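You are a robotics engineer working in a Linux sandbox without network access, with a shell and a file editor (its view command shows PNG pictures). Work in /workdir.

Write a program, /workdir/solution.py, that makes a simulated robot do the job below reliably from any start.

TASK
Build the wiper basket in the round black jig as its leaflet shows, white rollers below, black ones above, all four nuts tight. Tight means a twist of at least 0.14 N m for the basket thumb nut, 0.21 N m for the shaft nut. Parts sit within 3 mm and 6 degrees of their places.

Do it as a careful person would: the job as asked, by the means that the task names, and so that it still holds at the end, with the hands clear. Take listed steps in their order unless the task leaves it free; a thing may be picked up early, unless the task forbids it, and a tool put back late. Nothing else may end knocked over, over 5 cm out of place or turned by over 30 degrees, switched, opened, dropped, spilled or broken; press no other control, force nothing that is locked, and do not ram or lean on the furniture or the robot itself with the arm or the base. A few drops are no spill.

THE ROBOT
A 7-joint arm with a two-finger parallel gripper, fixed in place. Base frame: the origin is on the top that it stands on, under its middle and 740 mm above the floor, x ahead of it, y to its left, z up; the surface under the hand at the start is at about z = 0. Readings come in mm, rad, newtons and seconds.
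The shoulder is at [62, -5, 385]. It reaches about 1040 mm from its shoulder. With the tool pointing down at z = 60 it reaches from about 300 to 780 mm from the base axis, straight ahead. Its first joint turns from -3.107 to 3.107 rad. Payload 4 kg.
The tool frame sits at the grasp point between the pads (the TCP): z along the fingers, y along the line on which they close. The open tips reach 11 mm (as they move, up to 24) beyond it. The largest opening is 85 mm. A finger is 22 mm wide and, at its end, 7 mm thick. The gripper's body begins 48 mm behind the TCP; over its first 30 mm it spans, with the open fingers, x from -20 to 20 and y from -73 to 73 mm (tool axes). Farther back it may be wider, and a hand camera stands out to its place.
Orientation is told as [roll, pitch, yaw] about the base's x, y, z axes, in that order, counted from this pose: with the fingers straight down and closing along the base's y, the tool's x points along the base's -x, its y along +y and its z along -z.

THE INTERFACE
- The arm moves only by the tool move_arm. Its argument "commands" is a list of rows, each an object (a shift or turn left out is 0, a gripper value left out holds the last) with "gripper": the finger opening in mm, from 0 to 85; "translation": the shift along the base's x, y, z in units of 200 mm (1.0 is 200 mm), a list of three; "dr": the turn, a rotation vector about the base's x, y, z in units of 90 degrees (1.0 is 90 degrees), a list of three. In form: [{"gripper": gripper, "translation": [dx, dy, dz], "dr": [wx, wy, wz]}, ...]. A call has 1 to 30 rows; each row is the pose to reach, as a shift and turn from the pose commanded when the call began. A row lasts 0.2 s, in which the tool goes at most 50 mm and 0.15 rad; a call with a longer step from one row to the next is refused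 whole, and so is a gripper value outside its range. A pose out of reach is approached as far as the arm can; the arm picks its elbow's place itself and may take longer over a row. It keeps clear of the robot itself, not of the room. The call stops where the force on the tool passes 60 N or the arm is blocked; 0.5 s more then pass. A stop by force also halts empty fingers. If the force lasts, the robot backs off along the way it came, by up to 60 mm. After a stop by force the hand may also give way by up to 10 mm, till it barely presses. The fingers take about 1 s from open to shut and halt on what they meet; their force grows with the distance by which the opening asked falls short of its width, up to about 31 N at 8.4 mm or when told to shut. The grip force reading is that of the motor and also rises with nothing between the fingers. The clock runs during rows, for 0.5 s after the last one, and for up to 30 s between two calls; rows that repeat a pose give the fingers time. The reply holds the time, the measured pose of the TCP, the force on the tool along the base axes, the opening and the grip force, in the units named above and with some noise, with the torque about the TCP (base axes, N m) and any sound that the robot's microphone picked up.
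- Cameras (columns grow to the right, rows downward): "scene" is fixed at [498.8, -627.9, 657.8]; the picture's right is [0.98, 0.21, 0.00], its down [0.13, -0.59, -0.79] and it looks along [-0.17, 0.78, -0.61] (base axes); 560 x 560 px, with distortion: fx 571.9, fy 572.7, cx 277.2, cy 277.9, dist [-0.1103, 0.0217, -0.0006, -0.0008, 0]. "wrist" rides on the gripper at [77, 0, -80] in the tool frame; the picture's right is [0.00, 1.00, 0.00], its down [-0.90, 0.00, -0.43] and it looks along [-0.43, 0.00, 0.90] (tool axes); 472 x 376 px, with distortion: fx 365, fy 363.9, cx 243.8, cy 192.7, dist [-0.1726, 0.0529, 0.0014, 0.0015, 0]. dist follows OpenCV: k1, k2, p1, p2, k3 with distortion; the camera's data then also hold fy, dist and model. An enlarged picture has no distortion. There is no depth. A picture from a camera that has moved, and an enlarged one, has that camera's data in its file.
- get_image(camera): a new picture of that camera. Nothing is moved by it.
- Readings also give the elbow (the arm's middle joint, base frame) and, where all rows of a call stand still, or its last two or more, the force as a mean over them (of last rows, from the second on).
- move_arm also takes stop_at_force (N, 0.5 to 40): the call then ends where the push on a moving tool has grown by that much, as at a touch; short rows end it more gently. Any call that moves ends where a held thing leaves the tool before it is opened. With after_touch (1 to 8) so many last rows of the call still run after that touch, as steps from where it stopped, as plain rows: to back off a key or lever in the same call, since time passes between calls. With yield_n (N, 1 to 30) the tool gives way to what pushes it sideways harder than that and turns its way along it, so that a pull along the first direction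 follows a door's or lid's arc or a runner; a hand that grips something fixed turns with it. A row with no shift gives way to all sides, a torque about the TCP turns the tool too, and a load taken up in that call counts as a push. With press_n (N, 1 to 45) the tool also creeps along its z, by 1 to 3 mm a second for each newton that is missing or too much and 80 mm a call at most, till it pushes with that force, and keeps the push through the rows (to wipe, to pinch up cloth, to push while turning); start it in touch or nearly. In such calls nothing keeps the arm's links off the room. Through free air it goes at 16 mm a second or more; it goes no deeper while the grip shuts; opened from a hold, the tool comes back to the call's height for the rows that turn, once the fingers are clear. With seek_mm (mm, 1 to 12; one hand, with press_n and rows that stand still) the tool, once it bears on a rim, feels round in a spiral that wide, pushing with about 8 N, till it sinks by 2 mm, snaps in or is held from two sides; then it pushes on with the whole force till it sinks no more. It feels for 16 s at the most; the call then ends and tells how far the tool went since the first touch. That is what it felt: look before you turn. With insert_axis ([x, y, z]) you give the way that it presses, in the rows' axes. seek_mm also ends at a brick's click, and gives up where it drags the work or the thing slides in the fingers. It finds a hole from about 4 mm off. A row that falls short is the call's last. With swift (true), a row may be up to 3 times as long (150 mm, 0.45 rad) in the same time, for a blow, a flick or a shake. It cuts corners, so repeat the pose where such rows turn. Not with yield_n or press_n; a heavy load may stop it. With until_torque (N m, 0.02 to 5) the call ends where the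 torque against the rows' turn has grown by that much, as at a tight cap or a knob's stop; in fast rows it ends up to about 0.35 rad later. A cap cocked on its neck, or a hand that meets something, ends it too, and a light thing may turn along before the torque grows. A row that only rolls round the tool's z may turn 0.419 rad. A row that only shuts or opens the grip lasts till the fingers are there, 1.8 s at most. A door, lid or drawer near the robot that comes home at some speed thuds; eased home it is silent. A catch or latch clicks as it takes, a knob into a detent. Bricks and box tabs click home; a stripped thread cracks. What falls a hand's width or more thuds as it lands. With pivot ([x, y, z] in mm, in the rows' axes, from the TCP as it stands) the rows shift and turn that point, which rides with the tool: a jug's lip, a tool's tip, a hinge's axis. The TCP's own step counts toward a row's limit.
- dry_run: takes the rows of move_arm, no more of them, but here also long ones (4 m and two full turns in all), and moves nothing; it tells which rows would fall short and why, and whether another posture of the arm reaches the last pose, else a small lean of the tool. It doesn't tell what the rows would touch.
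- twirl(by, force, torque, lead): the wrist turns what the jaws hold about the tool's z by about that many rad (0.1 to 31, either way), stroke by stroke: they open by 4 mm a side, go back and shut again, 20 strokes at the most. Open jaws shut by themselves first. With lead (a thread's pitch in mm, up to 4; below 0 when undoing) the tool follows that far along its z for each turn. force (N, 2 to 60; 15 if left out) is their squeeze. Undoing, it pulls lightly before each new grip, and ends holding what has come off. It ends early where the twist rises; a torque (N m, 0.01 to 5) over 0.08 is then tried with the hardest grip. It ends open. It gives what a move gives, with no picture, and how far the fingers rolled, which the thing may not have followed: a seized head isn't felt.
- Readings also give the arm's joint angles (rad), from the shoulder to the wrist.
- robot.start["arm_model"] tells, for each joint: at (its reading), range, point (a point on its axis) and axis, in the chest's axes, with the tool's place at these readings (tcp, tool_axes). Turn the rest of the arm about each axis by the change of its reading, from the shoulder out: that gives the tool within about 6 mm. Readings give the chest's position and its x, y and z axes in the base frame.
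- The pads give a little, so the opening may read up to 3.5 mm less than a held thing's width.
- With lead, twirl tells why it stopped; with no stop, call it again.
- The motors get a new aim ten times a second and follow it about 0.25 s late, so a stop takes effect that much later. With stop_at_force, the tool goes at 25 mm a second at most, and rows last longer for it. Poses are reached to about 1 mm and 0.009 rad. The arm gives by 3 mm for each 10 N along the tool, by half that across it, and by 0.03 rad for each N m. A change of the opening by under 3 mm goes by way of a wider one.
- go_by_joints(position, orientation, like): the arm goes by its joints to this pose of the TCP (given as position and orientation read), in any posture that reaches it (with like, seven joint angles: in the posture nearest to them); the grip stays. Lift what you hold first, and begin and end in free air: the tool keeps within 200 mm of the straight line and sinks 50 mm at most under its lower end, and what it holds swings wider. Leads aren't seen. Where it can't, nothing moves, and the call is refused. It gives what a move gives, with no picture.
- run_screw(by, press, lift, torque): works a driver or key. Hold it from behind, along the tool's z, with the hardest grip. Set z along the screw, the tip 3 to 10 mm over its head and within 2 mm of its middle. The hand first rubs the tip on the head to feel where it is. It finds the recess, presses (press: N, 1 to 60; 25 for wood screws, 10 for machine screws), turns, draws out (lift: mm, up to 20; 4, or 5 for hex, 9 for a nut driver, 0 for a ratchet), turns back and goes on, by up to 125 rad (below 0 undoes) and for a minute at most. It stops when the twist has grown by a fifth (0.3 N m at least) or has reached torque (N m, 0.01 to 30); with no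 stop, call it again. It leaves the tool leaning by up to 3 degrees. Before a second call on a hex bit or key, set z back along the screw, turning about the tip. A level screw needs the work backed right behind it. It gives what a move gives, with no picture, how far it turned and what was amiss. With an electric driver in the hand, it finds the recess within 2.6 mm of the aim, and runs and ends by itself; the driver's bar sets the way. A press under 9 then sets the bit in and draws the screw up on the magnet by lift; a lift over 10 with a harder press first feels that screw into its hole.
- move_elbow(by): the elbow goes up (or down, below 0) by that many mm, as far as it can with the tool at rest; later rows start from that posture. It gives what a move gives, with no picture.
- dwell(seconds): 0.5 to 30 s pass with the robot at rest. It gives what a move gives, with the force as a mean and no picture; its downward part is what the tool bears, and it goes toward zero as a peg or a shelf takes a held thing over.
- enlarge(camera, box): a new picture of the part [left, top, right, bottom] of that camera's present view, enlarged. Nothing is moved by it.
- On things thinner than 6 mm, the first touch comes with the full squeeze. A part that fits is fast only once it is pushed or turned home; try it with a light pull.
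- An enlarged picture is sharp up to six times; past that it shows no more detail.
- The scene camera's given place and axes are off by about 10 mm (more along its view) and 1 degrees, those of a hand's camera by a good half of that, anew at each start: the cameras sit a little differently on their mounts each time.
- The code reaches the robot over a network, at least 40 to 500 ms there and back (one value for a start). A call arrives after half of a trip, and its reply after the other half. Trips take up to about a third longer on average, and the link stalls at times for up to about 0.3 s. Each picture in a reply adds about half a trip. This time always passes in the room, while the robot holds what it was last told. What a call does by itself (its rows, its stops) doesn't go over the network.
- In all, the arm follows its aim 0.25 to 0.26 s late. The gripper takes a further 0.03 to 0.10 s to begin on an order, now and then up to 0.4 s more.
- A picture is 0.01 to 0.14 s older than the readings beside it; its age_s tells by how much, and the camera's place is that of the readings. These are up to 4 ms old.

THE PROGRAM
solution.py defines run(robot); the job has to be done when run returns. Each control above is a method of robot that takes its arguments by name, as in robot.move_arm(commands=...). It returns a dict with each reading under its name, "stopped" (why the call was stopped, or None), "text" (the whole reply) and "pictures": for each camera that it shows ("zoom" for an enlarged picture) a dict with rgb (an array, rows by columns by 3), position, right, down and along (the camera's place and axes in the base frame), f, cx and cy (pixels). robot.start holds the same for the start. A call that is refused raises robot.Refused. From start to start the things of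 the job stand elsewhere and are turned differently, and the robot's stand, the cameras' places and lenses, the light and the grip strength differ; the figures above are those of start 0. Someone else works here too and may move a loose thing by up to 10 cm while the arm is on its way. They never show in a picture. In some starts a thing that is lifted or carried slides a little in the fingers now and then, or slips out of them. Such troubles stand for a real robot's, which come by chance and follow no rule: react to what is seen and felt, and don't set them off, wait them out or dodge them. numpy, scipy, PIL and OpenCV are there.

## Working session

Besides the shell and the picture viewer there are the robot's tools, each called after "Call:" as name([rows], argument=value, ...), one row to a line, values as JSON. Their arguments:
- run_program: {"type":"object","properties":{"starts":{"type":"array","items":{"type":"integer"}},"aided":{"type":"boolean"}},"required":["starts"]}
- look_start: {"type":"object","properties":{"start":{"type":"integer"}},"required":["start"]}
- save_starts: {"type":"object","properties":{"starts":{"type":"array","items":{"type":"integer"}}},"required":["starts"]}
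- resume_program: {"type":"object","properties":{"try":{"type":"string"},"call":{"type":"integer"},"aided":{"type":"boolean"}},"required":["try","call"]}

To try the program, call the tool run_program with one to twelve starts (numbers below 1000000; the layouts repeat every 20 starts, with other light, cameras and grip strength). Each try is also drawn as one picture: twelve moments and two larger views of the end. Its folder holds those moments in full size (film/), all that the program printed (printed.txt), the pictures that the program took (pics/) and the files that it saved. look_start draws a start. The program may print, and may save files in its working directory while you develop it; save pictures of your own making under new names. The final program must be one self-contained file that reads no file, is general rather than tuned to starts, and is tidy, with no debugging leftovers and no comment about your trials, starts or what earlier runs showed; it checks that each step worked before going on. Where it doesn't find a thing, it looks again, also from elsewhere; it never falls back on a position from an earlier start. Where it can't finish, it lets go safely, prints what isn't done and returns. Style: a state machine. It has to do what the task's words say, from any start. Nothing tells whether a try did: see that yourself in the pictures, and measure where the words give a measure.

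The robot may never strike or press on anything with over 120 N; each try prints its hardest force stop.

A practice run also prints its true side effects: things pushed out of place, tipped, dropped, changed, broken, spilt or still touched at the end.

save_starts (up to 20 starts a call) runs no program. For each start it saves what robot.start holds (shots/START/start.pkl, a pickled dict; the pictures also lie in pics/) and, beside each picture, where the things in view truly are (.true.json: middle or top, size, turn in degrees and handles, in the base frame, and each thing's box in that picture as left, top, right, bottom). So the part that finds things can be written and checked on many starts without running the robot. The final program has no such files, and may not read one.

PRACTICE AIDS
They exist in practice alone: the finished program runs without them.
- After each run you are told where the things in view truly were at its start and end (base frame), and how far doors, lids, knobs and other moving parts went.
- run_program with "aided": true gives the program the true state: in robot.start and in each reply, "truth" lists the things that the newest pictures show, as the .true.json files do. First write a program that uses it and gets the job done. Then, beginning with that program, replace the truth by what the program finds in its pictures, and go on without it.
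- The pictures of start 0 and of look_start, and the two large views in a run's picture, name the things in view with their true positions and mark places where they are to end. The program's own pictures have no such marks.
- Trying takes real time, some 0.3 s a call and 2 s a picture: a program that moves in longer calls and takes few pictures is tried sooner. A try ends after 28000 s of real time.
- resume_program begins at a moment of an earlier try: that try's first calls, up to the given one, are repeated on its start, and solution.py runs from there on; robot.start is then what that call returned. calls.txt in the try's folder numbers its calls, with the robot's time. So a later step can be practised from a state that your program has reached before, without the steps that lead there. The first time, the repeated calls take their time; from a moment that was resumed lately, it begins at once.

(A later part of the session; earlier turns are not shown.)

```bash
cd /workdir; wc -l src/*; cat src/p5_job.py
```

```text
  544 src/p1_core.py
   87 src/p2_find.py
  227 src/p2b_parts.py
  203 src/p3_arm.py
  227 src/p4_plan.py
  444 src/p5_job.py
 1732 total
# ---------------------------------------------------------------- the job

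class State(Enum):
    LOCATE_JIG = auto()
    SURVEY = auto()
    CHOOSE = auto()
    APPROACH = auto()
    GRASP = auto()
    JUDGE_GRIP = auto()
    SET_DOWN = auto()
    ALIGN = auto()
    INSERT = auto()
    TIGHTEN = auto()
    CONFIRM = auto()
    TAKE_OFF = auto()
    RECOVER = auto()
    GIVE_UP = auto()
    WITHDRAW = auto()
    DONE = auto()


class Job:
    """The state machine. Each state is the method of its name; it returns the next state or raises Setback."""
    SURVEY_HEIGHT = 330.0
    MOST_SETBACKS = 16          # these three hold for one step of the leaflet
    MOST_PICKS = 18
    MOST_SURVEYS = 9

    def __init__(self, robot):
        self.robot = robot
        self.arm = Arm(robot)
        self.eye = Eye(robot, self.arm)
        self.bench = self.planner = None
        self.target = None      # the loose part that the hand is after
        self.held = None        # the part between the fingers, in the tool frame
        self.width = 0.0        # of that part between the pads
        self.park = False       # whether it has to be set down on the bench rather than fitted
        self.on_rod = False     # whether a part may have been left on the present step's rod
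        self.plan = None
        self.tries = Counter()

    def run(self):
        state = State.LOCATE_JIG
        while state is not State.DONE:
            try:
                state = getattr(self, state.name.lower())()
            except (Setback, self.robot.Refused, ValueError) as setback:
                print(f"{state.name.lower()}: {setback}")
                self.tries["setback"] += 1
                if state in (State.GIVE_UP, State.WITHDRAW):
                    state = State.WITHDRAW if state is State.GIVE_UP else State.DONE
                else:
                    state = State.RECOVER if self.tries["setback"] < self.MOST_SETBACKS else State.GIVE_UP
        undone = [step.shape.name for step in self.steps_left]
        print("Not done: " + ", ".join(undone) if undone else "The basket is built and all four nuts are tight.")

    @property
    def steps_left(self):
        return LEAFLET[len(self.bench.fitted) if self.bench else 0:]

    @property
    def step(self):
        return self.steps_left[0]

    # ------------------------------------------------------------ shared moves

    def lifted(self, poses, opening=None):
        """The poses, each raised as far as the hand and what it holds need to clear all things below."""
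        skyline, body = self.bench.skyline(), hand_points(max(self.arm.opening, opening or 0))
        if self.held:
            body = np.vstack([body, self.held.surface[::5]])
        return [pose.shifted(UP * max((skyline[self.bench.grid.cells(points)] - points[:, 2]).max(), 0))
                for pose in poses for points in [pose.apply(body)]]

    def travel(self, goal, opening=None):
        """Goes to the goal over all that is in the way; a held part is carried no higher than need be."""
        arm = self.arm
        way = [arm.aim] + arm.route(goal, 25.0 if self.held else 35.0)
        if self.held:
            way[1:-1] = [pose.raised_to(min(arm.aim.position[2], goal.position[2])) for pose in way[1:-1]]
        z = np.array([pose.position[2] for pose in self.lifted(way, opening)])
        z = np.minimum(np.maximum.accumulate(z), np.maximum.accumulate(z[::-1])[::-1])
        way = [pose.raised_to(height) for pose, height in zip(way, ndimage.maximum_filter1d(z, 3))]
        arm.pass_through(way[:1] + way + [goal], 30.0 if self.held else 45.0, opening)

    def look_from(self, pose, opening=FULLY_OPEN):
        self.arm.unflip(self.arm.azimuth(self.bench.jig.pose.position if self.bench else pose.position))
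        if self.bench:
            self.travel(self.lifted([pose], opening)[0], opening)
        else:
            self.arm.rise_to(pose.position[2])
            self.arm.move(pose, opening=opening)
        if self.arm.twist(pose) < 0.5 and opening == FULLY_OPEN:
            self.arm.raise_elbow()
        return self.eye.look()

    def look_round(self, jig, round_number):
        """Views of the bench near the base and farther out; each round stands a little elsewhere."""
        arm, odd = self.arm, round_number % 2
        spread = 1.0 + 0.2 * (round_number % 3)
        stations = [(offset, 400 + 50 * odd, 0.17) for offset in (-0.9, -0.45, 0, 0.45, 0.9)]
        stations += [(offset, 460, 0.85 - 0.15 * odd) for offset in (0.5, 0.15, -0.2, -0.55)]
        if round_number:
            stations += [(offset, 660, 0.7) for offset in (-0.55, -0.33, -0.11, 0.11, 0.33)]
        azimuths = np.clip([arm.azimuth(jig) + 0.2 * odd + spread * offset for offset, _, _ in stations], -1.6, 1.5)
        return [self.look_from(arm.pose_at(azimuth, radius, self.SURVEY_HEIGHT, tilt_y=-tilt))
                for azimuth, (_, radius, tilt) in zip(azimuths, stations)]

    def over(self, point, z, twist=0.0):
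        radius = np.clip(level_distance(point, self.arm.shoulder), 270, 640)
        return self.arm.pose_at(self.arm.azimuth(point), radius, z, twist)

    def look_from_first(self, stations, opening):
        """A view from the first of the stations that the arm can reach, or none."""
        stations = [station for station in self.lifted(stations, opening) if self.arm.within_reach(station)]
        return [self.look_from(station, opening) for station in stations[:1]]

    def look_closely(self, thing, tool):
        """Places the loose part anew from just behind the tool pose; if in doubt, it is sought from two sides."""
        opening = min(thing.shape.grip[0] + 40, FULLY_OPEN - 1)
        views = self.look_from_first([tool.shifted(UP * 20 - 90 * tool.axes[:, 2])], opening)
        seen = self.bench.check(thing, views)
        if seen.score < 0.5:
            for twist in (-1.3, 1.3):
                slanted = [self.arm.pose_at(self.arm.azimuth(thing.middle), 0, 0, twist, tilt_y=-tilt).axes
                           for tilt in (0, 0.3, -0.3, 0.6, 0.9)]
                views += self.look_from_first([Pose(thing.middle - 140 * axes[:, 2], axes) for axes in slanted], opening)
            seen = self.bench.seek(thing, views) if views else thing
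        if seen.score < 0.36:
            self.bench.doubt(thing)
            raise Setback(f"the {thing.shape.name} is not where it was")
        thing.pose, thing.score = seen.pose, seen.score

    def plan_grasp(self):
        seat = None if self.park or self.step.pitch else self.bench.seat(self.step).position
        self.plan = self.planner.grasp(self.target, seat)
        if self.plan is None:
            self.bench.doubt(self.target)
            raise Setback(f"the {self.target.shape.name} cannot be gripped where it is")

    @property
    def slipped(self):
        return self.held is not None and self.arm.opening < self.width - 6

    def check_grip(self):
        if self.slipped:
            raise Setback(f"the {self.held.shape.name} has slipped out of the fingers")

    def look_at_held(self, on_bench=False):
        self.check_grip()
        view = self.eye.look()
        self.held = measure_in_hand(self.held, view, on_bench)
        return view

    def take_hold(self, thing, tool, width):
        self.held, self.width, self.on_rod = pinched(thing, tool, width), width, False

    def let_go(self):
        """Opens the fingers a little and draws the hand up off the part."""
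        self.held = None
        self.arm.grip(self.width + RELEASE_ROOM)
        self.arm.rise_to(self.arm.pose.position[2] + 30, stride=12.0)

    def tool_for(self, height):
        """The tool pose that puts the held part's foot at this height on its way to the seat."""
        seat, part = self.bench.seat(self.step), self.plan.part
        if self.held.shape.star:
            part = standing(part.position, seat.yaw + THIRD * round((part.yaw - seat.yaw) / THIRD))
        return Pose(seat.position + UP * (height - self.step.seat), part.axes) @ self.held.pose.inverse()

    def held_height(self):
        return self.bench.cage.local((self.arm.pose @ self.held.pose).position)[2]

    def lower_held(self, height, force):
        """Lowers the held part's foot to the height; tells how far above it the foot is."""
        return self.arm.lower(self.arm.pose.position[2] + height - self.held_height(), force)

    def step_done(self, pose):
        print(f"fitted: {self.step.shape.name}")
        self.bench.fitted.append(Thing(self.step.shape, pose))
        self.planner.failed.clear()
        self.tries.clear()
        self.on_rod = False

    # ------------------------------------------------------------ states

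    def locate_jig(self):
        """Finds the jig, calibrates the hand camera on it and takes stock of the parts."""
        arm, attempt = self.arm, self.tries["setback"]
        if attempt:
            view = self.look_from(arm.pose_at((-0.6, 0.3, 1.2)[attempt % 3], 420, self.SURVEY_HEIGHT, tilt_y=-0.45))
            view = View(self.robot.get_image(camera="scene")["pictures"]["scene"]) if attempt < 3 else view
        else:
            view = View(self.robot.start["pictures"]["scene"])
        middle = spot_jig(view, arm.shoulder + 250 * heading(0.0), 650)
        sightings = []
        for z, twist in ((self.SURVEY_HEIGHT, 0), (185, -1.3), (185, 0), (185, 1.3)):
            if middle is not None:
                view = self.look_from(self.over(middle, z, twist))
                middle = spot_jig(view, middle, 60)
            if middle is None:
                raise Setback("the jig is not in view")
            sightings.append((view, fit_jig(view, middle)))
        arm.rise_to(self.SURVEY_HEIGHT)
        views = [view for view, _ in sightings] + self.look_round(middle, 0)
        self.bench = Bench(self.eye.calibrate(views, sightings))
        self.planner = Planner(arm, self.bench)
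        self.bench.take_stock(views)
        return State.CHOOSE

    def survey(self):
        """Looks for the loose parts anew."""
        if self.tries["survey"] == self.MOST_SURVEYS:
            print(f"no {self.step.shape.name} is to be had")
            return State.GIVE_UP
        jig, round_number = self.bench.jig.pose.position, self.tries["survey"]
        self.tries["survey"] += 1
        views = self.look_round(jig, round_number)
        views += [self.look_from(self.over(jig, 260, twist + 0.3 * (round_number % 3 - 1))) for twist in (-1.8, 0, 1.8)]
        self.bench.take_stock(views, max(0.38 - 0.03 * round_number, 0.27), self.step.shape)
        return State.CHOOSE

    def choose(self):
        """Chooses the next part; what stands on the jig or lies beside it is cleared away before the cage goes in."""
        if not self.steps_left:
            return State.WITHDRAW
        bench, jig = self.bench, self.bench.jig.pose.position
        in_the_way = [thing for thing in bench.loose
                      if not bench.fitted and thing.shape is not CAGE and bench.doubts(thing) < 3
                      and np.linalg.norm((thing.surface - jig)[:, :2], axis=1).min()
                      < JIG_RADIUS + (-5 if thing.upright else 50)]
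        choice = in_the_way or [thing for thing in bench.loose if thing.shape is self.step.shape]
        if bench.outdated or not choice:
            return State.SURVEY
        self.park = bool(in_the_way)
        self.target = min(choice, key=lambda thing: level_distance(thing.middle, jig) + 500 * (not thing.upright)
                          + 600 * bench.doubts(thing))
        return State.APPROACH if self.tries["pick"] < self.MOST_PICKS else State.GIVE_UP

    def approach(self):
        """Looks at the part from close by, since it may have been moved."""
        self.plan_grasp()
        self.look_closely(self.target, self.plan.tool)
        self.plan_grasp()
        return State.GRASP

    def grasp(self):
        arm, thing, plan = self.arm, self.target, self.plan
        self.tries["pick"] += 1
        z = plan.tool.position[2]
        clear = z + 45 if thing.shape is CAGE else max(thing.surface[:, 2].max() + 30, z + 25)
        self.travel(plan.tool.raised_to(clear), plan.opening)
        if plan.room < 15:
            arm.settle(plan.tool.raised_to(clear), 1.0)
        if arm.lower(z, 8) > 4:
            self.bench.doubt(thing)
            raise Setback(f"the hand met something on its way down to the {thing.shape.name}")
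        arm.settle(plan.tool, 1.0)
        arm.grip(0)
        found = arm.opening
        if abs(found - plan.width) > 4:
            arm.grip(min(max(plan.opening, found + RELEASE_ROOM), FULLY_OPEN))
            self.bench.doubt(thing)
            raise Setback(f"the fingers shut to {found:.0f} mm, not on the {thing.shape.name}")
        self.take_hold(thing, arm.pose, plan.width)
        self.bench.loose.remove(thing)
        self.look_at_held(on_bench=True)
        arm.rise_to(z + 25, stride=8.0)
        return State.JUDGE_GRIP

    def judge_grip(self):
        """Tells whether the part can be fitted as it sits in the fingers."""
        self.check_grip()
        slant = np.pi - self.held.pose.lean
        suitable = slant < (0.05 if self.step.pitch else 0.4) or self.held.shape is CAGE
        self.plan = self.planner.fitting(self.held, self.step) if suitable and not self.park else None
        return State.ALIGN if self.plan else State.SET_DOWN

    def set_down(self):
        """Sets the part down on a free spot, to be gripped anew when its turn comes."""
        arm, bench, shape = self.arm, self.bench, self.held.shape
        plan = self.plan = self.planner.parking(self.held, self.width)
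        if plan is None:
            raise Setback(f"there is no room to set the {shape.name} down")
        self.travel(plan.tool.shifted(UP * 35))
        self.look_at_held()
        tool = plan.part @ self.held.pose.inverse()
        arm.move(tool.shifted(UP * 18), 10.0)
        arm.settle(tool.shifted(UP * 18), 2.0)
        if arm.lower(tool.position[2] - 3, 3) > 14:
            np.maximum.at(bench.clutter, bench.grid.cells(Thing(shape, plan.part).surface), 30)
            raise Setback("something lies on the spot")
        self.check_grip()
        place = at_height((arm.pose @ self.held.pose).position, plan.part.position[2])
        bench.loose.append(Thing(shape, Pose(place, plan.part.axes), 0.6))
        self.let_go()
        return State.CHOOSE

    def align(self):
        """Brings the part over its rod and measures both in one picture, so that the camera's errors cancel."""
        arm, bench, step = self.arm, self.bench, self.step
        self.travel(self.tool_for(step.gates[0] + 32))
        view = self.look_at_held()
        if bench.fitted:
            others = bench.fitted[1:] + [Thing(self.held.shape, view.tool @ self.held.pose)]
            cage = fit_pose(CAGE, bench.cage, [view], (0.6, 0.6, 0, 0, 0, 0.01), (1.5, 1.0, 0.8), others)
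            if cage.score > 0.35:
                bench.fitted[0] = cage
        target = self.tool_for(step.gates[0] + 4)
        misses = self.tries["miss"]
        if misses > 2:
            target = target.nudged(np.r_[(0.5 + 0.1 * misses) * heading(2.4 * misses),
                                         0, 0, 0.015 * step.shape.star * (-1) ** misses])
        arm.move(target, 10.0)
        arm.settle(target)
        self.check_grip()
        return State.INSERT

    def insert(self):
        """Lowers the part over its rod, by feel; a nut only sinks in as far as the start of its thread."""
        step = self.step
        if step.pitch:
            self.lower_held(step.gates[0] - 7, 5)
            self.look_at_held()
        else:
            depth = self.bench.cage.local(self.plan.part.position)[2]
            for force in (6, 9, 12):
                if self.lower_held(depth, force) < 3:
                    break
            self.check_grip()
        if self.held_height() > step.gates[-1] - (1.5 if step.pitch else 5.0):
            self.tries["miss"] += 1
            self.park = self.tries["miss"] % 2 == 0
            raise Setback(f"the {step.shape.name} stopped {self.held_height() - step.seat:.0f} mm above its seat")
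        self.on_rod = True
        if step.pitch:
            return State.TIGHTEN
        self.let_go()
        return State.CONFIRM

    def tighten(self):
        """Runs the nut down; it is tight if the wrist feels the torque after the whole length of the thread."""
        arm, step, self.held = self.arm, self.step, None
        run, ending = 0.0, ""
        for _ in range(7):
            further, ending = arm.twirl(31, step.pitch, step.torque)
            run += further
            if "torque asked for" in ending or "on nothing" in ending:
                break
        arm.grip(self.width + RELEASE_ROOM + 4)
        if "torque asked for" not in ending or run < step.gates[0] - step.seat - 5.5:
            print(f"the {step.shape.name} is not tight after {run:.1f} mm of thread")
            return State.CONFIRM
        self.step_done(self.bench.seat(step))
        arm.rise_to(arm.pose.position[2] + 70, stride=15.0)
        arm.move(self.over(arm.pose.position, arm.aim.position[2]))
        arm.raise_elbow()
        return State.CHOOSE

    def confirm(self):
        """Looks from two sides whether the part is on its rod, and down on its seat."""
        arm, bench, step = self.arm, self.bench, self.step
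        seat = bench.seat(step)
        z, twist = max(seat.position[2] + step.shape.height + 85, JIG_TOP + SHAFT_TOP + 45), arm.coordinates(arm.aim)[3]
        arm.rise_to(z)
        views = [self.look_from(self.over(seat.position, z, np.clip(twist, -2, 2))),
                 self.look_from(self.over(seat.position, z + 10, -0.9 if abs(twist + 0.9) > 1.0 else 0.9))]
        arm.raise_elbow()
        fits = [fit_pose(step.shape, seat.shifted(UP * above), views, (0.6, 0.6, 1.0, 0.005, 0.005, 0.01),
                         (1.5, 1.0, 1.0), bench.fitted) for above in np.arange(0, step.gates[0] - step.seat + 1, 4.0)]
        part = max(fits, key=lambda thing: thing.score + 0.1 * (thing is fits[0]))
        above = part.pose.position[2] - seat.position[2]
        if part.score < 0.35:
            self.on_rod, bench.outdated = False, True
            raise Setback(f"the {step.shape.name} is not on its rod")
        if above > 3 or step.pitch:
            print(f"the {step.shape.name} sits {above:.0f} mm above its seat")
            self.target = part
            return State.TAKE_OFF
        self.step_done(standing(at_height(part.pose.position, seat.position[2]), part.pose.yaw))
        return State.CHOOSE

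    def take_off(self):
        """Takes a part that did not reach its seat off its rod again."""
        arm, step, thing = self.arm, self.step, self.target
        self.tries["miss"] += 1
        self.park = bool(step.pitch)
        if not step.pitch:
            self.bench.loose = [other for other in self.bench.loose if not overlap(other, thing)] + [thing]
            return State.APPROACH
        width, tips = step.shape.grip
        tool = self.over(thing.pose.position, thing.pose.position[2] + tips + finger_reach(width))
        self.travel(tool.shifted(UP * 30), width + RELEASE_ROOM)
        arm.lower(tool.position[2], 6)
        arm.settle(tool)
        for _ in range(5):
            if arm.twirl(-31, step.pitch)[1]:
                break
        arm.grip(0)
        self.take_hold(thing, tool, width)
        arm.rise_to(arm.pose.position[2] + 25, stride=5.0)
        return State.JUDGE_GRIP

    def recover(self):
        """Draws the hand straight up and goes on from what it holds."""
        arm, bench = self.arm, self.bench
        if bench is None:
            return State.LOCATE_JIG
        if not self.steps_left:
            return State.WITHDRAW
        if self.slipped:
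            print(f"the {self.held.shape.name} has fallen")
            self.on_rod = level_distance((arm.pose @ self.held.pose).position, bench.seat(self.step).position) < 12
            self.held, bench.outdated = None, True
            arm.grip(self.width + RELEASE_ROOM)
        elif self.plan:
            self.planner.failed.append(self.plan.tool)
        self.plan = None
        arm.follow(self.lifted([arm.aim]), 12.0)
        arm.raise_elbow()
        if self.held:
            self.look_at_held()
            return State.JUDGE_GRIP
        return State.CONFIRM if self.on_rod else State.CHOOSE

    def give_up(self):
        """Puts down what is still held: on a free spot, or else on whatever is below it."""
        if self.held and not self.slipped:
            try:
                self.set_down()
            except (Setback, self.robot.Refused, ValueError):
                self.arm.lower(self.arm.pose.position[2] - (self.arm.pose.apply(self.held.surface))[:, 2].min(), 3)
        if self.held:
            self.let_go()
        return State.WITHDRAW

    def withdraw(self):
        if self.bench:
            self.travel(self.over(self.bench.jig.pose.position, self.SURVEY_HEIGHT))
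        return State.DONE


def run(robot):
    Job(robot).run()
```

```bash
cd /workdir; cat src/p3_arm.py; tail -40 solution.py; sed -n 315,330p runs/021_start9/calls.txt
```

```text
# ---------------------------------------------------------------- moving the arm

class Setback(Exception):
    """A step did not work, but may on another try."""


class Arm:
    """Moves the tool to poses in the base frame, and keeps the newest readings."""
    UPPER_ARM, FOREARM, HAND = 420.8, 314.3, 309.5
    STRETCH = (245.0, 722.0)        # usable distances of the wrist's centre from the shoulder
    MOST_BEND = 1.9                 # of the wrist
    MOST_TWIST = 2.3                # from the attitude that has the camera on the side away from the base

    def __init__(self, robot):
        self.robot = robot
        self.reading = robot.start
        self.offset = np.zeros(3)       # of the tool from its reading, as the hand camera's place tells it
        self.aim = self.pose
        joints = robot.start["arm_model"]["point"]
        self.shoulder = np.array(robot.start["chest position"]) + at_height(joints[0], joints[1][2])

    @property
    def pose(self):
        axes = Rotation.from_euler("xyz", self.reading["orientation"]).as_matrix() @ TOOL_DOWN
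        return Pose(self.reading["position"] + self.offset, axes)

    @property
    def opening(self):
        return self.reading["grip_width"]

    def azimuth(self, point):
        return bearing(point - self.shoulder)

    def coordinates(self, pose):
        """Azimuth, radius, height, twist, and the tilt as a rotation vector that turns with the azimuth."""
        azimuth = self.azimuth(pose.position)
        axis = np.cross(-UP, pose.axes[:, 2])
        tilt = axis / max(np.linalg.norm(axis), 1e-9) * (np.pi - pose.lean)
        twist = wrap(bearing((turn(-tilt) @ pose.axes)[:, 0]) - azimuth)
        return np.array([azimuth, level_distance(pose.position, self.shoulder), pose.position[2], twist,
                         *(turn(-UP * azimuth) @ tilt)[:2]])

    def pose_at(self, azimuth, radius, z, twist=0.0, tilt_x=0.0, tilt_y=0.0):
        axes = turn(UP * azimuth) @ turn([tilt_x, tilt_y, 0]) @ turn(UP * (np.pi + twist)) @ TOOL_DOWN
        return Pose(at_height(self.shoulder + radius * heading(azimuth), z), axes)

    def twist(self, pose):
        return abs(self.coordinates(pose)[3])

    def stretch(self, pose):
        return np.linalg.norm(pose.apply(-self.HAND * UP) - self.shoulder)

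    def within_reach(self, pose):
        """Whether the arm gets there with its elbow up."""
        stretch = self.stretch(pose)
        if not self.STRETCH[0] < stretch < self.STRETCH[1]:
            return False
        line = pose.apply(-self.HAND * UP) - self.shoulder
        droop = np.arccos((self.FOREARM ** 2 + stretch ** 2 - self.UPPER_ARM ** 2) / (2 * self.FOREARM * stretch))
        forearm = turn(droop * heading(bearing(line) + np.pi / 2)) @ line / stretch
        return forearm @ pose.axes[:, 2] > np.cos(self.MOST_BEND) and self.twist(pose) < self.MOST_TWIST

    def route(self, goal, stride=35.0):
        """Poses from the present aim to the goal that swing round the base and unwind the wrist."""
        here, last_joint = self.coordinates(self.aim), self.reading["joint angles"][6]
        if abs(here[3]) > self.MOST_TWIST + 0.1:
            here[3] = last_joint + wrap(here[3] - last_joint)
        change = self.coordinates(goal) - here
        length = np.linalg.norm([change[0] * (here[1] + max(change[1], 0)), change[1], change[2]])
        angle = abs(change[0] + change[3]) + np.linalg.norm(change[4:]) + abs(change[0]) * np.linalg.norm(here[4:])
        count = int(max(length / stride, angle / 0.135)) + 1
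        return [self.pose_at(*here + change * k / count) for k in range(1, count + 1)]

    def rows(self, poses):
        return [{"translation": ((pose.position - self.aim.position) / 200).tolist(),
                 "dr": (turn_vector(pose.axes @ self.aim.axes.T) / (np.pi / 2)).tolist()} for pose in poses]

    def can_get_to(self, pose, rise):
        """Asks the robot whether it could come down on the pose from above."""
        way = self.route(pose.shifted(UP * rise))
        way = way[::-(len(way) // 12 + 1)][::-1]
        return not self.robot.dry_run(commands=self.rows(way + [pose])).get("would fall short")

    def follow(self, waypoints, stride=45.0, opening=None, **options):
        """Runs through the poses in steps no longer than stride; False if the arm stopped or fell short."""
        poses = []
        for last, pose in zip([self.aim] + waypoints, waypoints):
            count = int(np.linalg.norm(pose.position - last.position) / stride) + 1
            poses += [pose.shifted((last.position - pose.position) * k / count) for k in reversed(range(count))]
        while poses:
            turned = [angle_between(pose, self.aim) for pose in poses[:30]]
            count = next((k for k, angle in enumerate(turned) if angle > 2.8), len(turned))
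            rows = [row if opening is None else {**row, "gripper": float(opening)} for row in self.rows(poses[:count])]
            self.reading = self.robot.move_arm(commands=rows, **options)
            self.aim, poses = poses[count - 1], poses[count:]
            astray = (np.linalg.norm(self.pose.position - self.aim.position) > 10
                      or angle_between(self.pose, self.aim) > 0.06)
            if self.reading["stopped"] or astray:
                self.aim = self.pose
                return False
        return True

    def pass_through(self, waypoints, stride=45.0, opening=None):
        """Runs through the poses and comes to rest at the last."""
        if not self.follow(waypoints + waypoints[-1:], stride, opening):
            raise Setback(f"the arm did not get there ({self.reading['stopped'] or 'out of reach'})")
        if np.linalg.norm(self.pose.position - self.aim.position) > 4:
            self.aim = self.pose

    def move(self, goal, stride=35.0, opening=None):
        self.pass_through(self.route(goal, stride), opening=opening)

    def rise_to(self, z, stride=30.0):
        if z > self.aim.position[2]:
            self.pass_through([self.aim.raised_to(z)], stride)

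    def lower(self, z, force):
        """Goes straight down until the TCP is at z or the push has grown by force; tells how far above z it is."""
        start = self.aim
        if not self.follow([start.shifted(UP * (z - self.pose.position[2]))], 4.0, stop_at_force=force):
            self.aim = start.raised_to(self.pose.position[2])
        return self.pose.position[2] - z

    def settle(self, target, tolerance=0.45):
        """Trims the aim until the measured pose is the target."""
        for _ in range(6):
            shift = target.position - self.pose.position
            rotation = turn_vector(target.axes @ self.pose.axes.T)
            if np.linalg.norm(shift[:2]) < tolerance and abs(shift[2]) < 1.0 and np.linalg.norm(rotation) < 0.008:
                break
            self.pass_through([self.aim.nudged(0.7 * np.r_[shift, rotation])])

    def raise_elbow(self):
        """Brings the elbow back up once turns of the wrist have swung it to the side."""
        side = heading(self.azimuth(self.pose.apply(-self.HAND * UP)) + np.pi / 2)
        if abs((self.reading["elbow"] - self.shoulder) @ side) > 70:
            self.reading = self.robot.move_elbow(by=400)

    def unflip(self, azimuth):
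        """A wrist that was straightened may bend back the other way round; it is turned over high above the bench."""
        roll, bend = self.reading["joint angles"][4:6]
        if abs(roll) > np.pi / 2 and bend < 0:
            self.follow([self.aim.raised_to(max(self.aim.position[2], 350))], 30.0)
            pose = self.pose_at(azimuth, 480, 400, tilt_y=-0.6)
            self.reading = self.robot.go_by_joints(
                position=pose.position.tolist(), like=[azimuth, 0.1, 0.0, 2.0, 0.0, 0.5, 0.0],
                orientation=Rotation.from_matrix(pose.axes @ TOOL_DOWN).as_euler("xyz").tolist())
            self.aim = self.pose

    def grip(self, opening):
        self.follow([self.aim], opening=opening)

    def twirl(self, by, pitch, torque=None):
        """Turns a nut stroke by stroke; tells how far along its thread that was, and why it ended if early."""
        limit = {"torque": torque} if torque else {}
        self.reading = self.robot.twirl(by=by, lead=float(np.copysign(pitch, by)), **limit)
        self.aim = self.pose
        return abs(self.reading["fingers rolled"]) / (2 * np.pi) * pitch, self.reading["stopped"] or ""


class Eye:
    """The hand camera; once calibrated, its views have their true places and their colours sorted."""

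    def __init__(self, robot, arm):
        self.robot, self.arm = robot, arm
        self.placings = [(arm.pose, View(robot.start["pictures"]["wrist"]).camera)]
        self.on_tool = self.given_place()
        self.mount = self.bench_colour = None

    def given_place(self):
        """The camera's place on the tool, told apart from an offset in the arm's readings by the turns of the hand."""
        relative = [tool.inverse() @ camera for tool, camera in self.placings]
        terms = np.vstack([np.hstack([np.eye(3), tool.axes.T]) for tool, _ in self.placings] + [0.3 * np.eye(6)[3:]])
        values = np.linalg.lstsq(terms, np.concatenate([pose.position for pose in relative] + [np.zeros(3)]), None)[0]
        return Pose(values[:3], Rotation.from_matrix([pose.axes for pose in relative]).mean().as_matrix())

    def look(self):
        view = View(self.robot.get_image(camera="wrist")["pictures"]["wrist"])
        view.tool = view.camera @ self.on_tool.inverse()
        if self.mount is None:
            self.placings.append((self.arm.pose, view.camera))
            view.mask_hand(self.arm.opening, 6)
        else:
            self.arm.offset += 0.5 * (view.tool.position - self.arm.pose.position)
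            self.correct(view)
            view.mask_hand(self.arm.opening, 0.7)
        return view

    def correct(self, view):
        view.camera = view.camera @ self.mount
        view.sort_colours(self.bench_colour)

    def calibrate(self, views, sightings):
        """Calibrates on the jig, corrects the views that were taken before, and returns the jig."""
        mount, jig = calibrate(views, sightings)
        if jig.score < 0.5:
            raise Setback("the views of the jig do not agree")
        self.on_tool, self.mount, self.bench_colour = self.given_place(), mount, bench_colour(views, jig.pose.position)
        for view in views:
            self.correct(view)
        return jig


        view.tool = view.camera @ self.on_tool.inverse()
        if self.mount is None:
            self.placings.append((self.arm.pose, view.camera))
            view.mask_hand(self.arm.opening, 6)
        else:
            self.arm.offset += 0.5 * (view.tool.position - self.arm.pose.position)
            self.correct(view)
            view.mask_hand(self.arm.opening, 0.7)
        return view

    def correct(self, view):
        view.camera = view.camera @ self.mount
        view.sort_colours(self.bench_colour)

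    def calibrate(self, views, sightings):
        """Calibrates on the jig, corrects the views that were taken before, and returns the jig."""
        mount, jig = calibrate(views, sightings)
        if jig.score < 0.5:
            raise Setback("the views of the jig do not agree")
        self.on_tool, self.mount, self.bench_colour = self.given_place(), mount, bench_colour(views, jig.pose.position)
        for view in views:
            self.correct(view)
        return jig



def run(robot):
    def tw(**kw):
        r=robot.twirl(**kw); print(kw,r['time'],r['fingers rolled'],r.get('strokes'),r['stopped'],r['wrist_torque'],r['grip_width'],r['grip_force']); print('    ',[l for l in r['text'].split('\n') if not l.startswith(('joint','chest','elbow','position','orient','time','contact','mean'))])
        T=robot.get_image(camera='wrist').get('truth') or []
        print('    ',[(t['centre'],t['yaw']) for t in T if t['centre'][2]>130 and 'nut' in t['name'] or 'cage' in t['name']])
    tw(by=31,lead=1.25,torque=0.2)
    tw(by=3,lead=1.25,torque=0.2)
    tw(by=3,lead=1.25,torque=0.26)
    tw(by=3,lead=1.25,torque=0.34)
    tw(by=31,lead=1.25,torque=0.45)
    tw(by=31,lead=1.25,torque=0.7)
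    tw(by=-1,lead=-1.25,force=10)
    tw(by=-2,lead=-1.25,force=31)
    tw(by=-2,lead=-1.25,torque=0.4)
315 608.6 s move_arm
316 609.2 s dry_run
317 613.1 s move_arm
318 613.4 s get_image
319 615.5 s move_arm
320 617.0 s move_arm
321 617.3 s get_image
322 678.6 s twirl
323 749.2 s twirl
324 797.5 s twirl
325 799.1 s move_arm
326 801.1 s move_arm
327 803.7 s move_arm
328 804.6 s dry_run
329 808.0 s move_arm
330 808.4 s get_image
```

Call:
resume_program(try="021_start9", call=323, aided=true)

```text
start 9: the program ran to its end; ended at 1045 s after 18 calls; force stops 0; side effects: none; picture: runs/024_start9/film.png
truly, at the start (base frame, mm): rod cage middle [754.0, 285.0, 77.0], turned -150.0 degrees; steel spider middle [585.0, 428.0, 9.0], turned -64.0 degrees; steel spider middle [454.0, 354.0, 9.0], turned 147.0 degrees; white wiper roller middle [293.0, -2.0, 25.0], turned 146.0 degrees; white wiper roller middle [299.0, -121.0, 25.0], turned -49.0 degrees; white wiper roller middle [545.0, 233.0, 25.0], turned -35.0 degrees; black wiper roller middle [487.0, 204.0, 33.0], turned 148.0 degrees; black wiper roller middle [227.0, 209.0, 25.0], turned -36.0 degrees; black wiper roller middle [470.0, 111.0, 34.0], turned -130.0 degrees; spacer tube middle [287.0, 229.0, 19.0], turned 147.0 degrees; spreader dish middle [580.0, 51.0, 7.0], turned -135.0 degrees; basket thumb nut middle [317.0, 70.0, 8.0], turned 104.0 degrees; basket thumb nut middle [571.0, 193.0, 8.0], turned 101.0 degrees; basket thumb nut middle [351.0, 246.0, 8.0], turned -118.0 degrees; shaft nut middle [398.0, 49.0, 13.0], turned 55.0 degrees; lint-free wipe carton middle [491.0, -350.0, 40.0], turned -141.0 degrees
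truly, at the end (base frame, mm): rod cage middle [482.0, 154.0, 85.0], turned -134.0 degrees; steel spider middle [477.0, 174.0, 129.0], turned -14.0 degrees; steel spider middle [462.0, 159.0, 73.0], turned 105.0 degrees; white wiper roller middle [486.0, 209.0, 38.0], turned 160.0 degrees; white wiper roller middle [428.0, 149.0, 38.0], turned 2.0 degrees; white wiper roller middle [508.0, 128.0, 38.0], turned -60.0 degrees; black wiper roller middle [486.0, 209.0, 94.0], turned 168.0 degrees; black wiper roller middle [428.0, 149.0, 94.0], turned -56.0 degrees; black wiper roller middle [508.0, 129.0, 94.0], turned -159.0 degrees; spacer tube middle [474.0, 162.0, 101.0], turned 123.0 degrees; spreader dish middle [580.0, 51.0, 7.0], turned -135.0 degrees; basket thumb nut middle [317.0, 70.0, 8.0], turned 104.0 degrees; basket thumb nut middle [508.0, 129.0, 134.0], turned 36.0 degrees; basket thumb nut middle [351.0, 246.0, 8.0], turned -118.0 degrees; shaft nut middle [398.0, 49.0, 13.0], turned 55.0 degrees; roller peg stand middle [400.0, -67.0, 11.0], turned -135.0 degrees
5.9 0.0
     ['wrist_torque: [-0.01, 0.02, 0.02]', 'grip_width: 35.9', 'grip_force: 0.0', 'fingers rolled: 6.51', 'strokes: 5', 'stopped: the twist at the wrist rose to the torque asked for']
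     [([482.0, 155.0, 85.0], -136.0), ([508.0, 129.0, 134.0], 35.0)]
{'by': 3, 'lead': 1.25, 'torque': 0.2} 823.9 3.002 5 None [-0.04, -0.02, -0.02] 36.2 0.0
     ['wrist_torque: [-0.04, -0.02, -0.02]', 'grip_width: 36.2', 'grip_force: 0.0', 'fingers rolled: 3.002', 'strokes: 5']
     [([482.0, 155.0, 85.0], -136.0), ([508.0, 129.0, 134.0], 30.0)]
{'by': 3, 'lead': 1.25, 'torque': 0.26} 844.1 3.002 3 None [0.0, -0.02, 0.0] 36.2 0.1
     ['wrist_torque: [0.0, -0.02, 0.0]', 'grip_width: 36.2', 'grip_force: 0.1', 'fingers rolled: 3.002', 'strokes: 3']
     [([482.0, 154.0, 85.0], -136.0), ([507.0, 128.0, 134.0], 30.0)]
{'by': 3, 'lead': 1.25, 'torque': 0.34} 871.5 3.002 3 None [-0.02, -0.01, 0.0] 36.8 0.1
     ['wrist_torque: [-0.02, -0.01, 0.0]', 'grip_width: 36.8', 'grip_force: 0.1', 'fingers rolled: 3.002', 'strokes: 3']
     [([482.0, 154.0, 85.0], -136.0), ([507.0, 128.0, 134.0], 29.0)]
{'by': 31, 'lead': 1.25, 'torque': 0.45} 935.6 13.439 5 None [-0.04, 0.03, -0.02] 36.8 0.1
     ['wrist_torque: [-0.04, 0.03, -0.02]', 'grip_width: 36.8', 'grip_force: 0.1', 'fingers rolled: 13.439', 'strokes: 5']
     [([482.0, 154.0, 85.0], -136.0), ([507.0, 128.0, 134.0], 29.0)]
{'by': 31, 'lead': 1.25, 'torque': 0.7} 1006.8 15.708 6 None [-0.04, -0.02, 0.0] 35.4 0.1
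     ['wrist_torque: [-0.04, -0.02, 0.0]', 'grip_width: 35.4', 'grip_force: 0.1', 'fingers rolled: 15.708', 'strokes: 6']
     [([482.0, 154.0, 85.0], -136.0), ([507.0, 128.0, 134.0], 29.0)]
{'by': -1, 'lead': -1.25, 'force': 10} 1013.9 -0.995 1 None [-0.04, 0.02, -0.01] 35.4 0.0
     ['wrist_torque: [-0.04, 0.02, -0.01]', 'grip_width: 35.4', 'grip_force: 0.0', 'fingers rolled: -0.995', 'strokes: 1']
     [([482.0, 154.0, 85.0], -134.0), ([508.0, 129.0, 134.0], 31.0)]
{'by': -2, 'lead': -1.25, 'force': 31} 1032.1 -2.007 3 None [-0.01, 0.0, 0.0] 36.0 0.1
     ['wrist_torque: [-0.01, 0.0, 0.0]', 'grip_width: 36.0', 'grip_force: 0.1', 'fingers rolled: -2.007', 'strokes: 3']
     [([482.0, 154.0, 85.0], -134.0), ([508.0, 129.0, 134.0], 33.0)]
{'by': -2, 'lead': -1.25, 'torque': 0.4} 1044.7 -2.007 2 None [-0.02, -0.03, 0.01] 36.0 0.0
     ['wrist_torque: [-0.02, -0.03, 0.01]', 'grip_width: 36.0', 'grip_force: 0.0', 'fingers rolled: -2.007', 'strokes: 2']
     [([482.0, 154.0, 85.0], -134.0), ([508.0, 129.0, 134.0], 36.0)]
```

```bash
cd /workdir; cat dev/diag.py; grep -n -i "audit\|twirl" runs/021_start9/printed.txt | cut -c1-400 | head -70
```

```text
import pickle, time, sys, traceback
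np.set_printoptions(precision=2,suppress=True,linewidth=200)
class Spy:
    def __init__(s,robot): s.r=robot; s.start=robot.start; s.Refused=robot.Refused; s.n=0; s.pics=0; s.truth=robot.start.get('truth'); s.t=0; s.maxf=0
    def __getattr__(s,name):
        def f(**kw):
            r=getattr(s.r,name)(**kw); s.n+=1
            if name=='get_image': s.pics+=1; s.truth=r.get('truth')
            s.t=r.get('time',s.t)
            if name=='dry_run':
                if r.get('would fall short'): print('      dry',str(r['would fall short'])[-150:])
            elif name in('move_elbow','go_by_joints'): print('      '+name,r['elbow'],r['joint angles'],r['position'],r['stopped'])
            elif name=='twirl': print('      twirl',r['fingers rolled'],r['position'],r['contact_force'],r['wrist_torque'],r['grip_width'],r['stopped'],[l for l in r['text'].split('\n') if 'sound' in l])
            elif name=='move_arm' and ('stop_at_force' in kw or r['stopped'] or 'sound' in r['text'] or 'reach' in r['text'] or np.linalg.norm(r['contact_force'])>8):
                extra=[l for l in r['text'].split('\n') if 'sound' in l or 'reach' in l]
                print('      move',kw.get('stop_at_force'),r['position'],r['contact_force'],r['grip_width'],(r['stopped'] or '')[:50],extra)
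            return r
        return f
def run(robot):
    spy=Spy(robot); job=Job(spy); t0=time.time(); views=[]; marks=[]; stocks=[]
    start=min(STARTS,key=lambda k:np.linalg.norm(np.array(STARTS[k])-robot.start['position'][:2]))
    mode=dict(DEFAULT)
    if np.linalg.norm(np.array(STARTS[start])-robot.start['position'][:2])<0.6: mode.update(MODES.get(start,{}))
    print('mode',start,mode); drops=dict(mode.get('drops',{}))
    look=job.eye.look
    def look2():
        v=look(); views.append(dict(n=spy.pics,call=spy.n,image=v.image.astype(np.uint8),cam=(v.camera.position,v.camera.axes),cal=job.eye.mount is not None,tool=(v.tool.position,v.tool.axes),w=job.arm.opening,truth=spy.truth)); return v
    job.eye.look=look2
    if mode.get('quick'):
        def tighten():
            arm,step,job.held=job.arm,job.step,None
            if 'nothing' in arm.twirl(3,step.pitch)[1]:
                arm.grip(job.width+14); return State.CONFIRM
            job.step_done(job.bench.seat(step).shifted(UP*6.5))
            arm.grip(job.width+14); arm.rise_to(arm.pose.position[2]+70,15.0); arm.move(job.over(arm.pose.position,arm.aim.position[2])); arm.raise_elbow()
            return State.CHOOSE
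        job.tighten=tighten
    align=job.align
    def align2():
        k=len(job.bench.fitted)
        if k in drops:
            r,a=drops.pop(k); arm=job.arm; goal=job.tool_for(job.step.gates[0]+45); c=job.bench.cage
            part=(goal@job.held.pose).position; goal=goal.shifted(at_height(c.position+r*heading(c.yaw+a)-part,0))
            job.travel(goal.shifted(30*heading(c.yaw+a+1.0)))
            arm.follow([goal,goal.shifted(-20*heading(c.yaw+a+1.0))],10.0,opening=job.width+12); arm.grip(0)
            raise Setback('dropped on purpose')
        return align()
    job.align=align2
    choose=job.choose
    def choose2():
        return State.WITHDRAW if len(job.bench.fitted)>=mode.get('stop',99) else choose()
    job.choose=choose2
    def truth_near(t):
        T=[x for x in (spy.truth or []) if t.shape.name.split()[-1] in x['name'] and t.shape.name.split()[0] in x['name']]
        return min(([x['centre'],x['tilt']] for x in T),key=lambda x:np.linalg.norm(x[0]-t.middle),default='')
    def wrapstate(name):
        f=getattr(job,name)
        def g():
            print(f'[{spy.t:.0f}s real {time.time()-t0:.0f} call {spy.n} pic {spy.pics}] {name}', job.arm.reading['joint angles'] if abs(job.arm.reading['joint angles'][4])>1.3 else '')
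            try: r=f()
            except ValueError: traceback.print_exc(file=sys.stdout); raise
            if name in('locate_jig','survey') and job.bench:
                print('   ',' | '.join('%s %.2f %s%s'%(x.shape.name[:7],x.score,x.middle.round().astype(int),' lean%.2f'%x.pose.lean if x.pose.lean>.06 else '') for x in job.bench.loose[::-1]))
                stocks.append(dict(pic=spy.pics,clutter=job.bench.clutter.astype(np.uint16),loose=[(x.shape.name,x.pose.position,x.pose.axes,x.score) for x in job.bench.loose],fitted=[(x.shape.name,x.pose.position,x.pose.axes) for x in job.bench.fitted]))
            if name=='locate_jig': print('    on_tool',job.eye.on_tool.position)
            if name=='align': print('    offset',job.arm.offset)
            if name=='choose' and job.target is not None and r is State.APPROACH: print('   ',job.target.shape.name,job.target.middle,'lean %.2f'%job.target.pose.lean,'clearing' if job.park else '')
            if name in('approach','judge_grip','set_down') and job.plan: 
                c=job.arm.coordinates(job.plan.tool); print('    plan r %.0f z %.1f twist %.2f tilt %.2f %.2f cost %.0f w %.0f+%.0f'%(c[1],c[2],c[3],c[4],c[5],job.plan.cost,job.plan.width,job.plan.room),'lean %.2f'%job.plan.part.lean if name=='set_down' else '',truth_near(job.target) if name=='approach' else '')
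            if name in('grasp','recover','align','insert') and job.held: print('    held',job.held.pose.position,'axis',job.held.pose.axes[:,2]*100,'%.2f'%job.held.score,'w',job.arm.opening,'h %.1f'%(job.held_height()-job.step.gates[0]) if name=='insert' else '')
            if name=='align' and job.bench.fitted: c=job.bench.fitted[0]; print('    cage',(c.pose.position-job.bench.jig.pose.position)[:2],'%.3f %.2f'%(wrap(c.pose.yaw-job.bench.jig.pose.yaw,THIRD),c.score))
            marks.append((name,spy.pics,spy.n))
            return r
        setattr(job,name,g)
    for st in State:
        if st is not State.DONE: wrapstate(st.name.lower())
    def spyfit(name):
        f=getattr(Bench,name)
        def g(b,thing,vs):
            t=f(b,thing,vs); print('    %s %d views %.2f'%(name,len(vs),t.score),t.middle-thing.middle,'lean %.2f'%t.pose.lean); return t
        setattr(Bench,name,g)
    spyfit('check'); spyfit('seek')
    global fit_pose
    fp=fit_pose; seen=[]
    def fp2(*a):
        t=fp(*a)
        if sys._getframe(1).f_code.co_name=='confirm' or sys._getframe(2).f_code.co_name=='confirm': seen.append('%.2f'%t.score)
        return t
    fit_pose=fp2
    cf=job.confirm
    def cf2():
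        seen.clear()
        try: return cf()
        finally: print('    fits',' '.join(seen[:6]),'max of rest',max(seen[1:],default=''))
    job.confirm=cf2
    def audit():
        arm,bench=job.arm,job.bench
        for step in [x for x in LEAFLET if x.pitch]:
            seat=bench.seat(step); w,tips=step.shape.grip
            out=bearing(seat.position-bench.cage.position) if step.shape is THUMB_NUT else arm.azimuth(seat.position)
            tw=wrap(out-arm.azimuth(seat.position),np.pi)
            tool=job.over(seat.position,seat.position[2]+tips+finger_reach(w)+1,tw)
            job.travel(tool.shifted(UP*45),w+10); arm.lower(tool.position[2],6); arm.settle(tool); arm.grip(0)
            y0=arm.pose.yaw; row=[]
            for k in range(14):
                arm.follow([arm.aim.nudged(np.r_[0,0,0,0,0,-0.012])]*3)
                tq=arm.reading['wrist_torque'][2]; row.append('%.3f:%.2f'%(wrap(arm.pose.yaw-y0),tq))
                if abs(tq)>step.torque*1.25: break
            print('audit',step.shape.name,arm.opening,' '.join(row))
            arm.grip(w+10); arm.rise_to(arm.pose.position[2]+50,12)
    try:
        job.run()
        if mode.get('audit') and not job.steps_left: audit()
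    finally:
        print('\n'*3000)
        m=job.eye.mount
        pickle.dump(dict(views=views,marks=marks,stocks=stocks,mount=m and (m.position,m.axes),bench=job.eye.bench_colour,jig=job.bench and (job.bench.jig.pose.position,job.bench.jig.pose.axes),truth=robot.start.get('truth')),open('log.pkl','wb'))
1:mode 9 {'quick': False, 'audit': True}
227:      twirl 15.184 [507.8, 128.7, 156.6] [0.1, 0.4, -0.2] [-0.03, -0.01, -0.02] 35.4 None []
228:      twirl 15.708 [507.6, 128.6, 152.2] [-0.3, -0.1, 0.2] [0.01, 0.0, 0.01] 35.4 None []
229:      twirl 6.51 [507.7, 128.3, 150.9] [-0.3, -0.2, -0.1] [0.0, 0.03, 0.04] 35.4 the twist at the wrist rose to the torque asked for []
258:      twirl 13.788 [486.9, 209.7, 155.3] [-0.6, 0.0, -0.2] [0.01, 0.01, -0.01] 35.1 None []
259:      twirl 15.708 [487.0, 210.2, 152.0] [-0.5, 0.5, -0.1] [0.01, -0.02, 0.04] 35.0 None []
260:      twirl 7.854 [488.1, 209.4, 151.2] [-1.2, 0.4, 0.4] [0.01, -0.01, 0.03] 35.7 the twist at the wrist rose to the torque asked for []
323:      twirl 15.708 [427.0, 151.2, 158.0] [-0.3, 0.0, -0.2] [0.01, 0.02, -0.02] 36.7 None []
324:      twirl 15.708 [427.0, 151.0, 155.4] [-0.2, -0.1, 0.1] [0.0, 0.0, 0.01] 35.8 None []
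325:      twirl 5.62 [427.4, 151.7, 153.9] [-0.2, 0.6, 0.4] [0.02, 0.0, 0.0] 35.8 the twist at the wrist rose to the torque asked for []
362:      twirl 16.232 [474.3, 162.4, 193.9] [0.2, 0.6, -0.1] [-0.01, 0.01, 0.01] 41.4 None []
363:      twirl 15.708 [473.8, 162.0, 191.3] [-0.1, 0.5, 0.3] [0.0, -0.01, -0.01] 41.4 None []
364:      twirl 8.57 [473.3, 162.4, 191.0] [-0.4, 0.9, -0.3] [-0.01, 0.01, -0.01] 41.4 the twist at the wrist rose to the torque asked for []
370:audit thumb nut 23.9 -0.007:0.17 -0.019:0.13 -0.033:0.15 -0.045:0.18 -0.054:0.14 -0.071:0.12 -0.080:0.11 -0.094:0.12 -0.108:0.16 -0.118:0.09 -0.132:0.12 -0.143:0.13 -0.157:0.11 -0.166:0.09
372:audit thumb nut 24.0 -0.012:0.15 -0.021:0.09 -0.037:0.14 -0.049:0.10 -0.057:0.12 -0.075:0.11 -0.082:0.11 -0.096:0.12 -0.109:0.10 -0.118:0.13 -0.134:0.08 -0.141:0.11 -0.155:0.11 -0.164:0.13
374:audit thumb nut 23.6 -0.007:0.16 -0.021:0.13 -0.033:0.12 -0.045:0.10 -0.056:0.10 -0.073:0.09 -0.082:0.10 -0.098:0.06 -0.110:0.10 -0.117:0.09 -0.129:0.06 -0.145:0.09 -0.157:0.05 -0.166:-0.01
376:audit shaft nut 27.9 -0.004:0.07 -0.018:0.16 -0.030:0.21 -0.044:0.20 -0.051:0.19 -0.065:0.21 -0.077:0.23 -0.091:0.15 -0.103:0.19 -0.119:0.17 -0.126:0.18 -0.140:0.17 -0.156:0.10 -0.161:0.17
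```

```bash
cd /workdir; grep -n -i "audit\|twirl" runs/021_start5/printed.txt | cut -c1-400 | head -50; head -20 runs/024_start9/printed.txt | cut -c1-300; ls runs/024_start9 runs/024_start9/pics
```

```text
1:mode 5 {'quick': False, 'audit': True}
215:      twirl 15.01 [578.3, 128.2, 158.4] [0.1, -0.2, 1.4] [0.0, 0.01, 0.0] 35.7 None []
216:      twirl 15.708 [577.8, 127.9, 155.0] [0.1, -0.6, -0.5] [0.01, -0.01, 0.0] 36.3 None []
217:      twirl 6.51 [578.4, 128.2, 153.8] [0.2, -1.5, 0.1] [0.03, 0.0, -0.02] 35.1 the twist at the wrist rose to the torque asked for []
236:      twirl 16.93 [557.2, 209.8, 158.8] [0.0, 0.8, -0.3] [0.0, 0.04, -0.02] 35.5 None []
237:      twirl 15.708 [557.1, 209.8, 155.9] [0.3, -0.1, 0.4] [0.0, -0.01, -0.02] 35.5 None []
238:      twirl 4.712 [558.5, 208.7, 155.8] [1.2, 1.2, -0.3] [0.04, -0.01, -0.01] 35.5 the twist at the wrist rose to the torque asked for []
257:      twirl 16.232 [497.4, 150.1, 157.4] [-0.2, -0.4, -0.4] [-0.01, -0.02, 0.0] 35.1 None []
258:      twirl 15.708 [497.0, 150.9, 154.1] [0.8, -0.1, 0.0] [0.0, -0.01, -0.03] 35.1 None []
259:      twirl 5.445 [498.1, 152.8, 153.3] [-0.9, 1.3, -0.8] [0.01, 0.01, -0.01] 35.1 the twist at the wrist rose to the torque asked for []
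296:      twirl 16.057 [544.8, 163.4, 194.1] [-0.1, -0.8, 0.1] [0.01, -0.04, 0.0] 41.3 None []
297:      twirl 12.566 [544.1, 163.2, 191.9] [0.3, -0.2, 0.3] [-0.01, 0.02, -0.02] 41.3 None []
298:      twirl 9.442 [544.3, 163.1, 189.8] [-0.5, -0.2, 0.2] [-0.02, 0.04, 0.01] 41.3 the twist at the wrist rose to the torque asked for []
304:audit thumb nut 23.9 -0.005:0.26
306:audit thumb nut 24.1 -0.005:0.14 -0.018:0.16 -0.028:0.21 -0.038:0.20 -0.047:0.29
308:audit thumb nut 23.4 -0.006:0.17 -0.016:0.23 -0.027:0.25 -0.037:0.24 -0.048:0.24 -0.060:0.32
310:audit shaft nut 28.0 -0.003:0.20 -0.012:0.29 -0.021:0.32 -0.031:0.43
{'by': 31, 'lead': 1.25, 'torque': 0.2} 789.4 6.51 5 the twist at the wrist rose to the torque asked for [-0.01, 0.02, 0.02] 35.9 0.0
     ['wrist_torque: [-0.01, 0.02, 0.02]', 'grip_width: 35.9', 'grip_force: 0.0', 'fingers rolled: 6.51', 'strokes: 5', 'stopped: the twist at the wrist rose to the torque asked for']
     [([482.0, 155.0, 85.0], -136.0), ([508.0, 129.0, 134.0], 35.0)]
{'by': 3, 'lead': 1.25, 'torque': 0.2} 823.9 3.002 5 None [-0.04, -0.02, -0.02] 36.2 0.0
     ['wrist_torque: [-0.04, -0.02, -0.02]', 'grip_width: 36.2', 'grip_force: 0.0', 'fingers rolled: 3.002', 'strokes: 5']
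     [([482.0, 155.0, 85.0], -136.0), ([508.0, 129.0, 134.0], 30.0)]
{'by': 3, 'lead': 1.25, 'torque': 0.26} 844.1 3.002 3 None [0.0, -0.02, 0.0] 36.2 0.1
     ['wrist_torque: [0.0, -0.02, 0.0]', 'grip_width: 36.2', 'grip_force: 0.1', 'fingers rolled: 3.002', 'strokes: 3']
     [([482.0, 154.0, 85.0], -136.0), ([507.0, 128.0, 134.0], 30.0)]
{'by': 3, 'lead': 1.25, 'torque': 0.34} 871.5 3.002 3 None [-0.02, -0.01, 0.0] 36.8 0.1
     ['wrist_torque: [-0.02, -0.01, 0.0]', 'grip_width: 36.8', 'grip_force: 0.1', 'fingers rolled: 3.002', 'strokes: 3']
     [([482.0, 154.0, 85.0], -136.0), ([507.0, 128.0, 134.0], 29.0)]
{'by': 31, 'lead': 1.25, 'torque': 0.45} 935.6 13.439 5 None [-0.04, 0.03, -0.02] 36.8 0.1
     ['wrist_torque: [-0.04, 0.03, -0.02]', 'grip_width: 36.8', 'grip_force: 0.1', 'fingers rolled: 13.439', 'strokes: 5']
     [([482.0, 154.0, 85.0], -136.0), ([507.0, 128.0, 134.0], 29.0)]
{'by': 31, 'lead': 1.25, 'torque': 0.7} 1006.8 15.708 6 None [-0.04, -0.02, 0.0] 35.4 0.1
     ['wrist_torque: [-0.04, -0.02, 0.0]', 'grip_width: 35.4', 'grip_force: 0.1', 'fingers rolled: 15.708', 'strokes: 6']
     [([482.0, 154.0, 85.0], -136.0), ([507.0, 128.0, 134.0], 29.0)]
{'by': -1, 'lead': -1.25, 'force': 10} 1013.9 -0.995 1 None [-0.04, 0.02, -0.01] 35.4 0.0
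     ['wrist_torque: [-0.04, 0.02, -0.01]', 'grip_width: 35.4', 'grip_force: 0.0', 'fingers rolled: -0.995', 'strokes: 1']
runs/024_start9:
calls.txt
film
film.png
pics
printed.txt
solution.py

runs/024_start9/pics:
373_wrist.json
373_wrist.png
375_wrist.json
375_wrist.png
378_wrist.json
378_wrist.png
380_wrist.json
380_wrist.png
383_wrist.json
383_wrist.png
386_wrist.json
386_wrist.png
388_wrist.json
388_wrist.png
390_wrist.json
390_wrist.png
392_wrist.json
392_wrist.png
```

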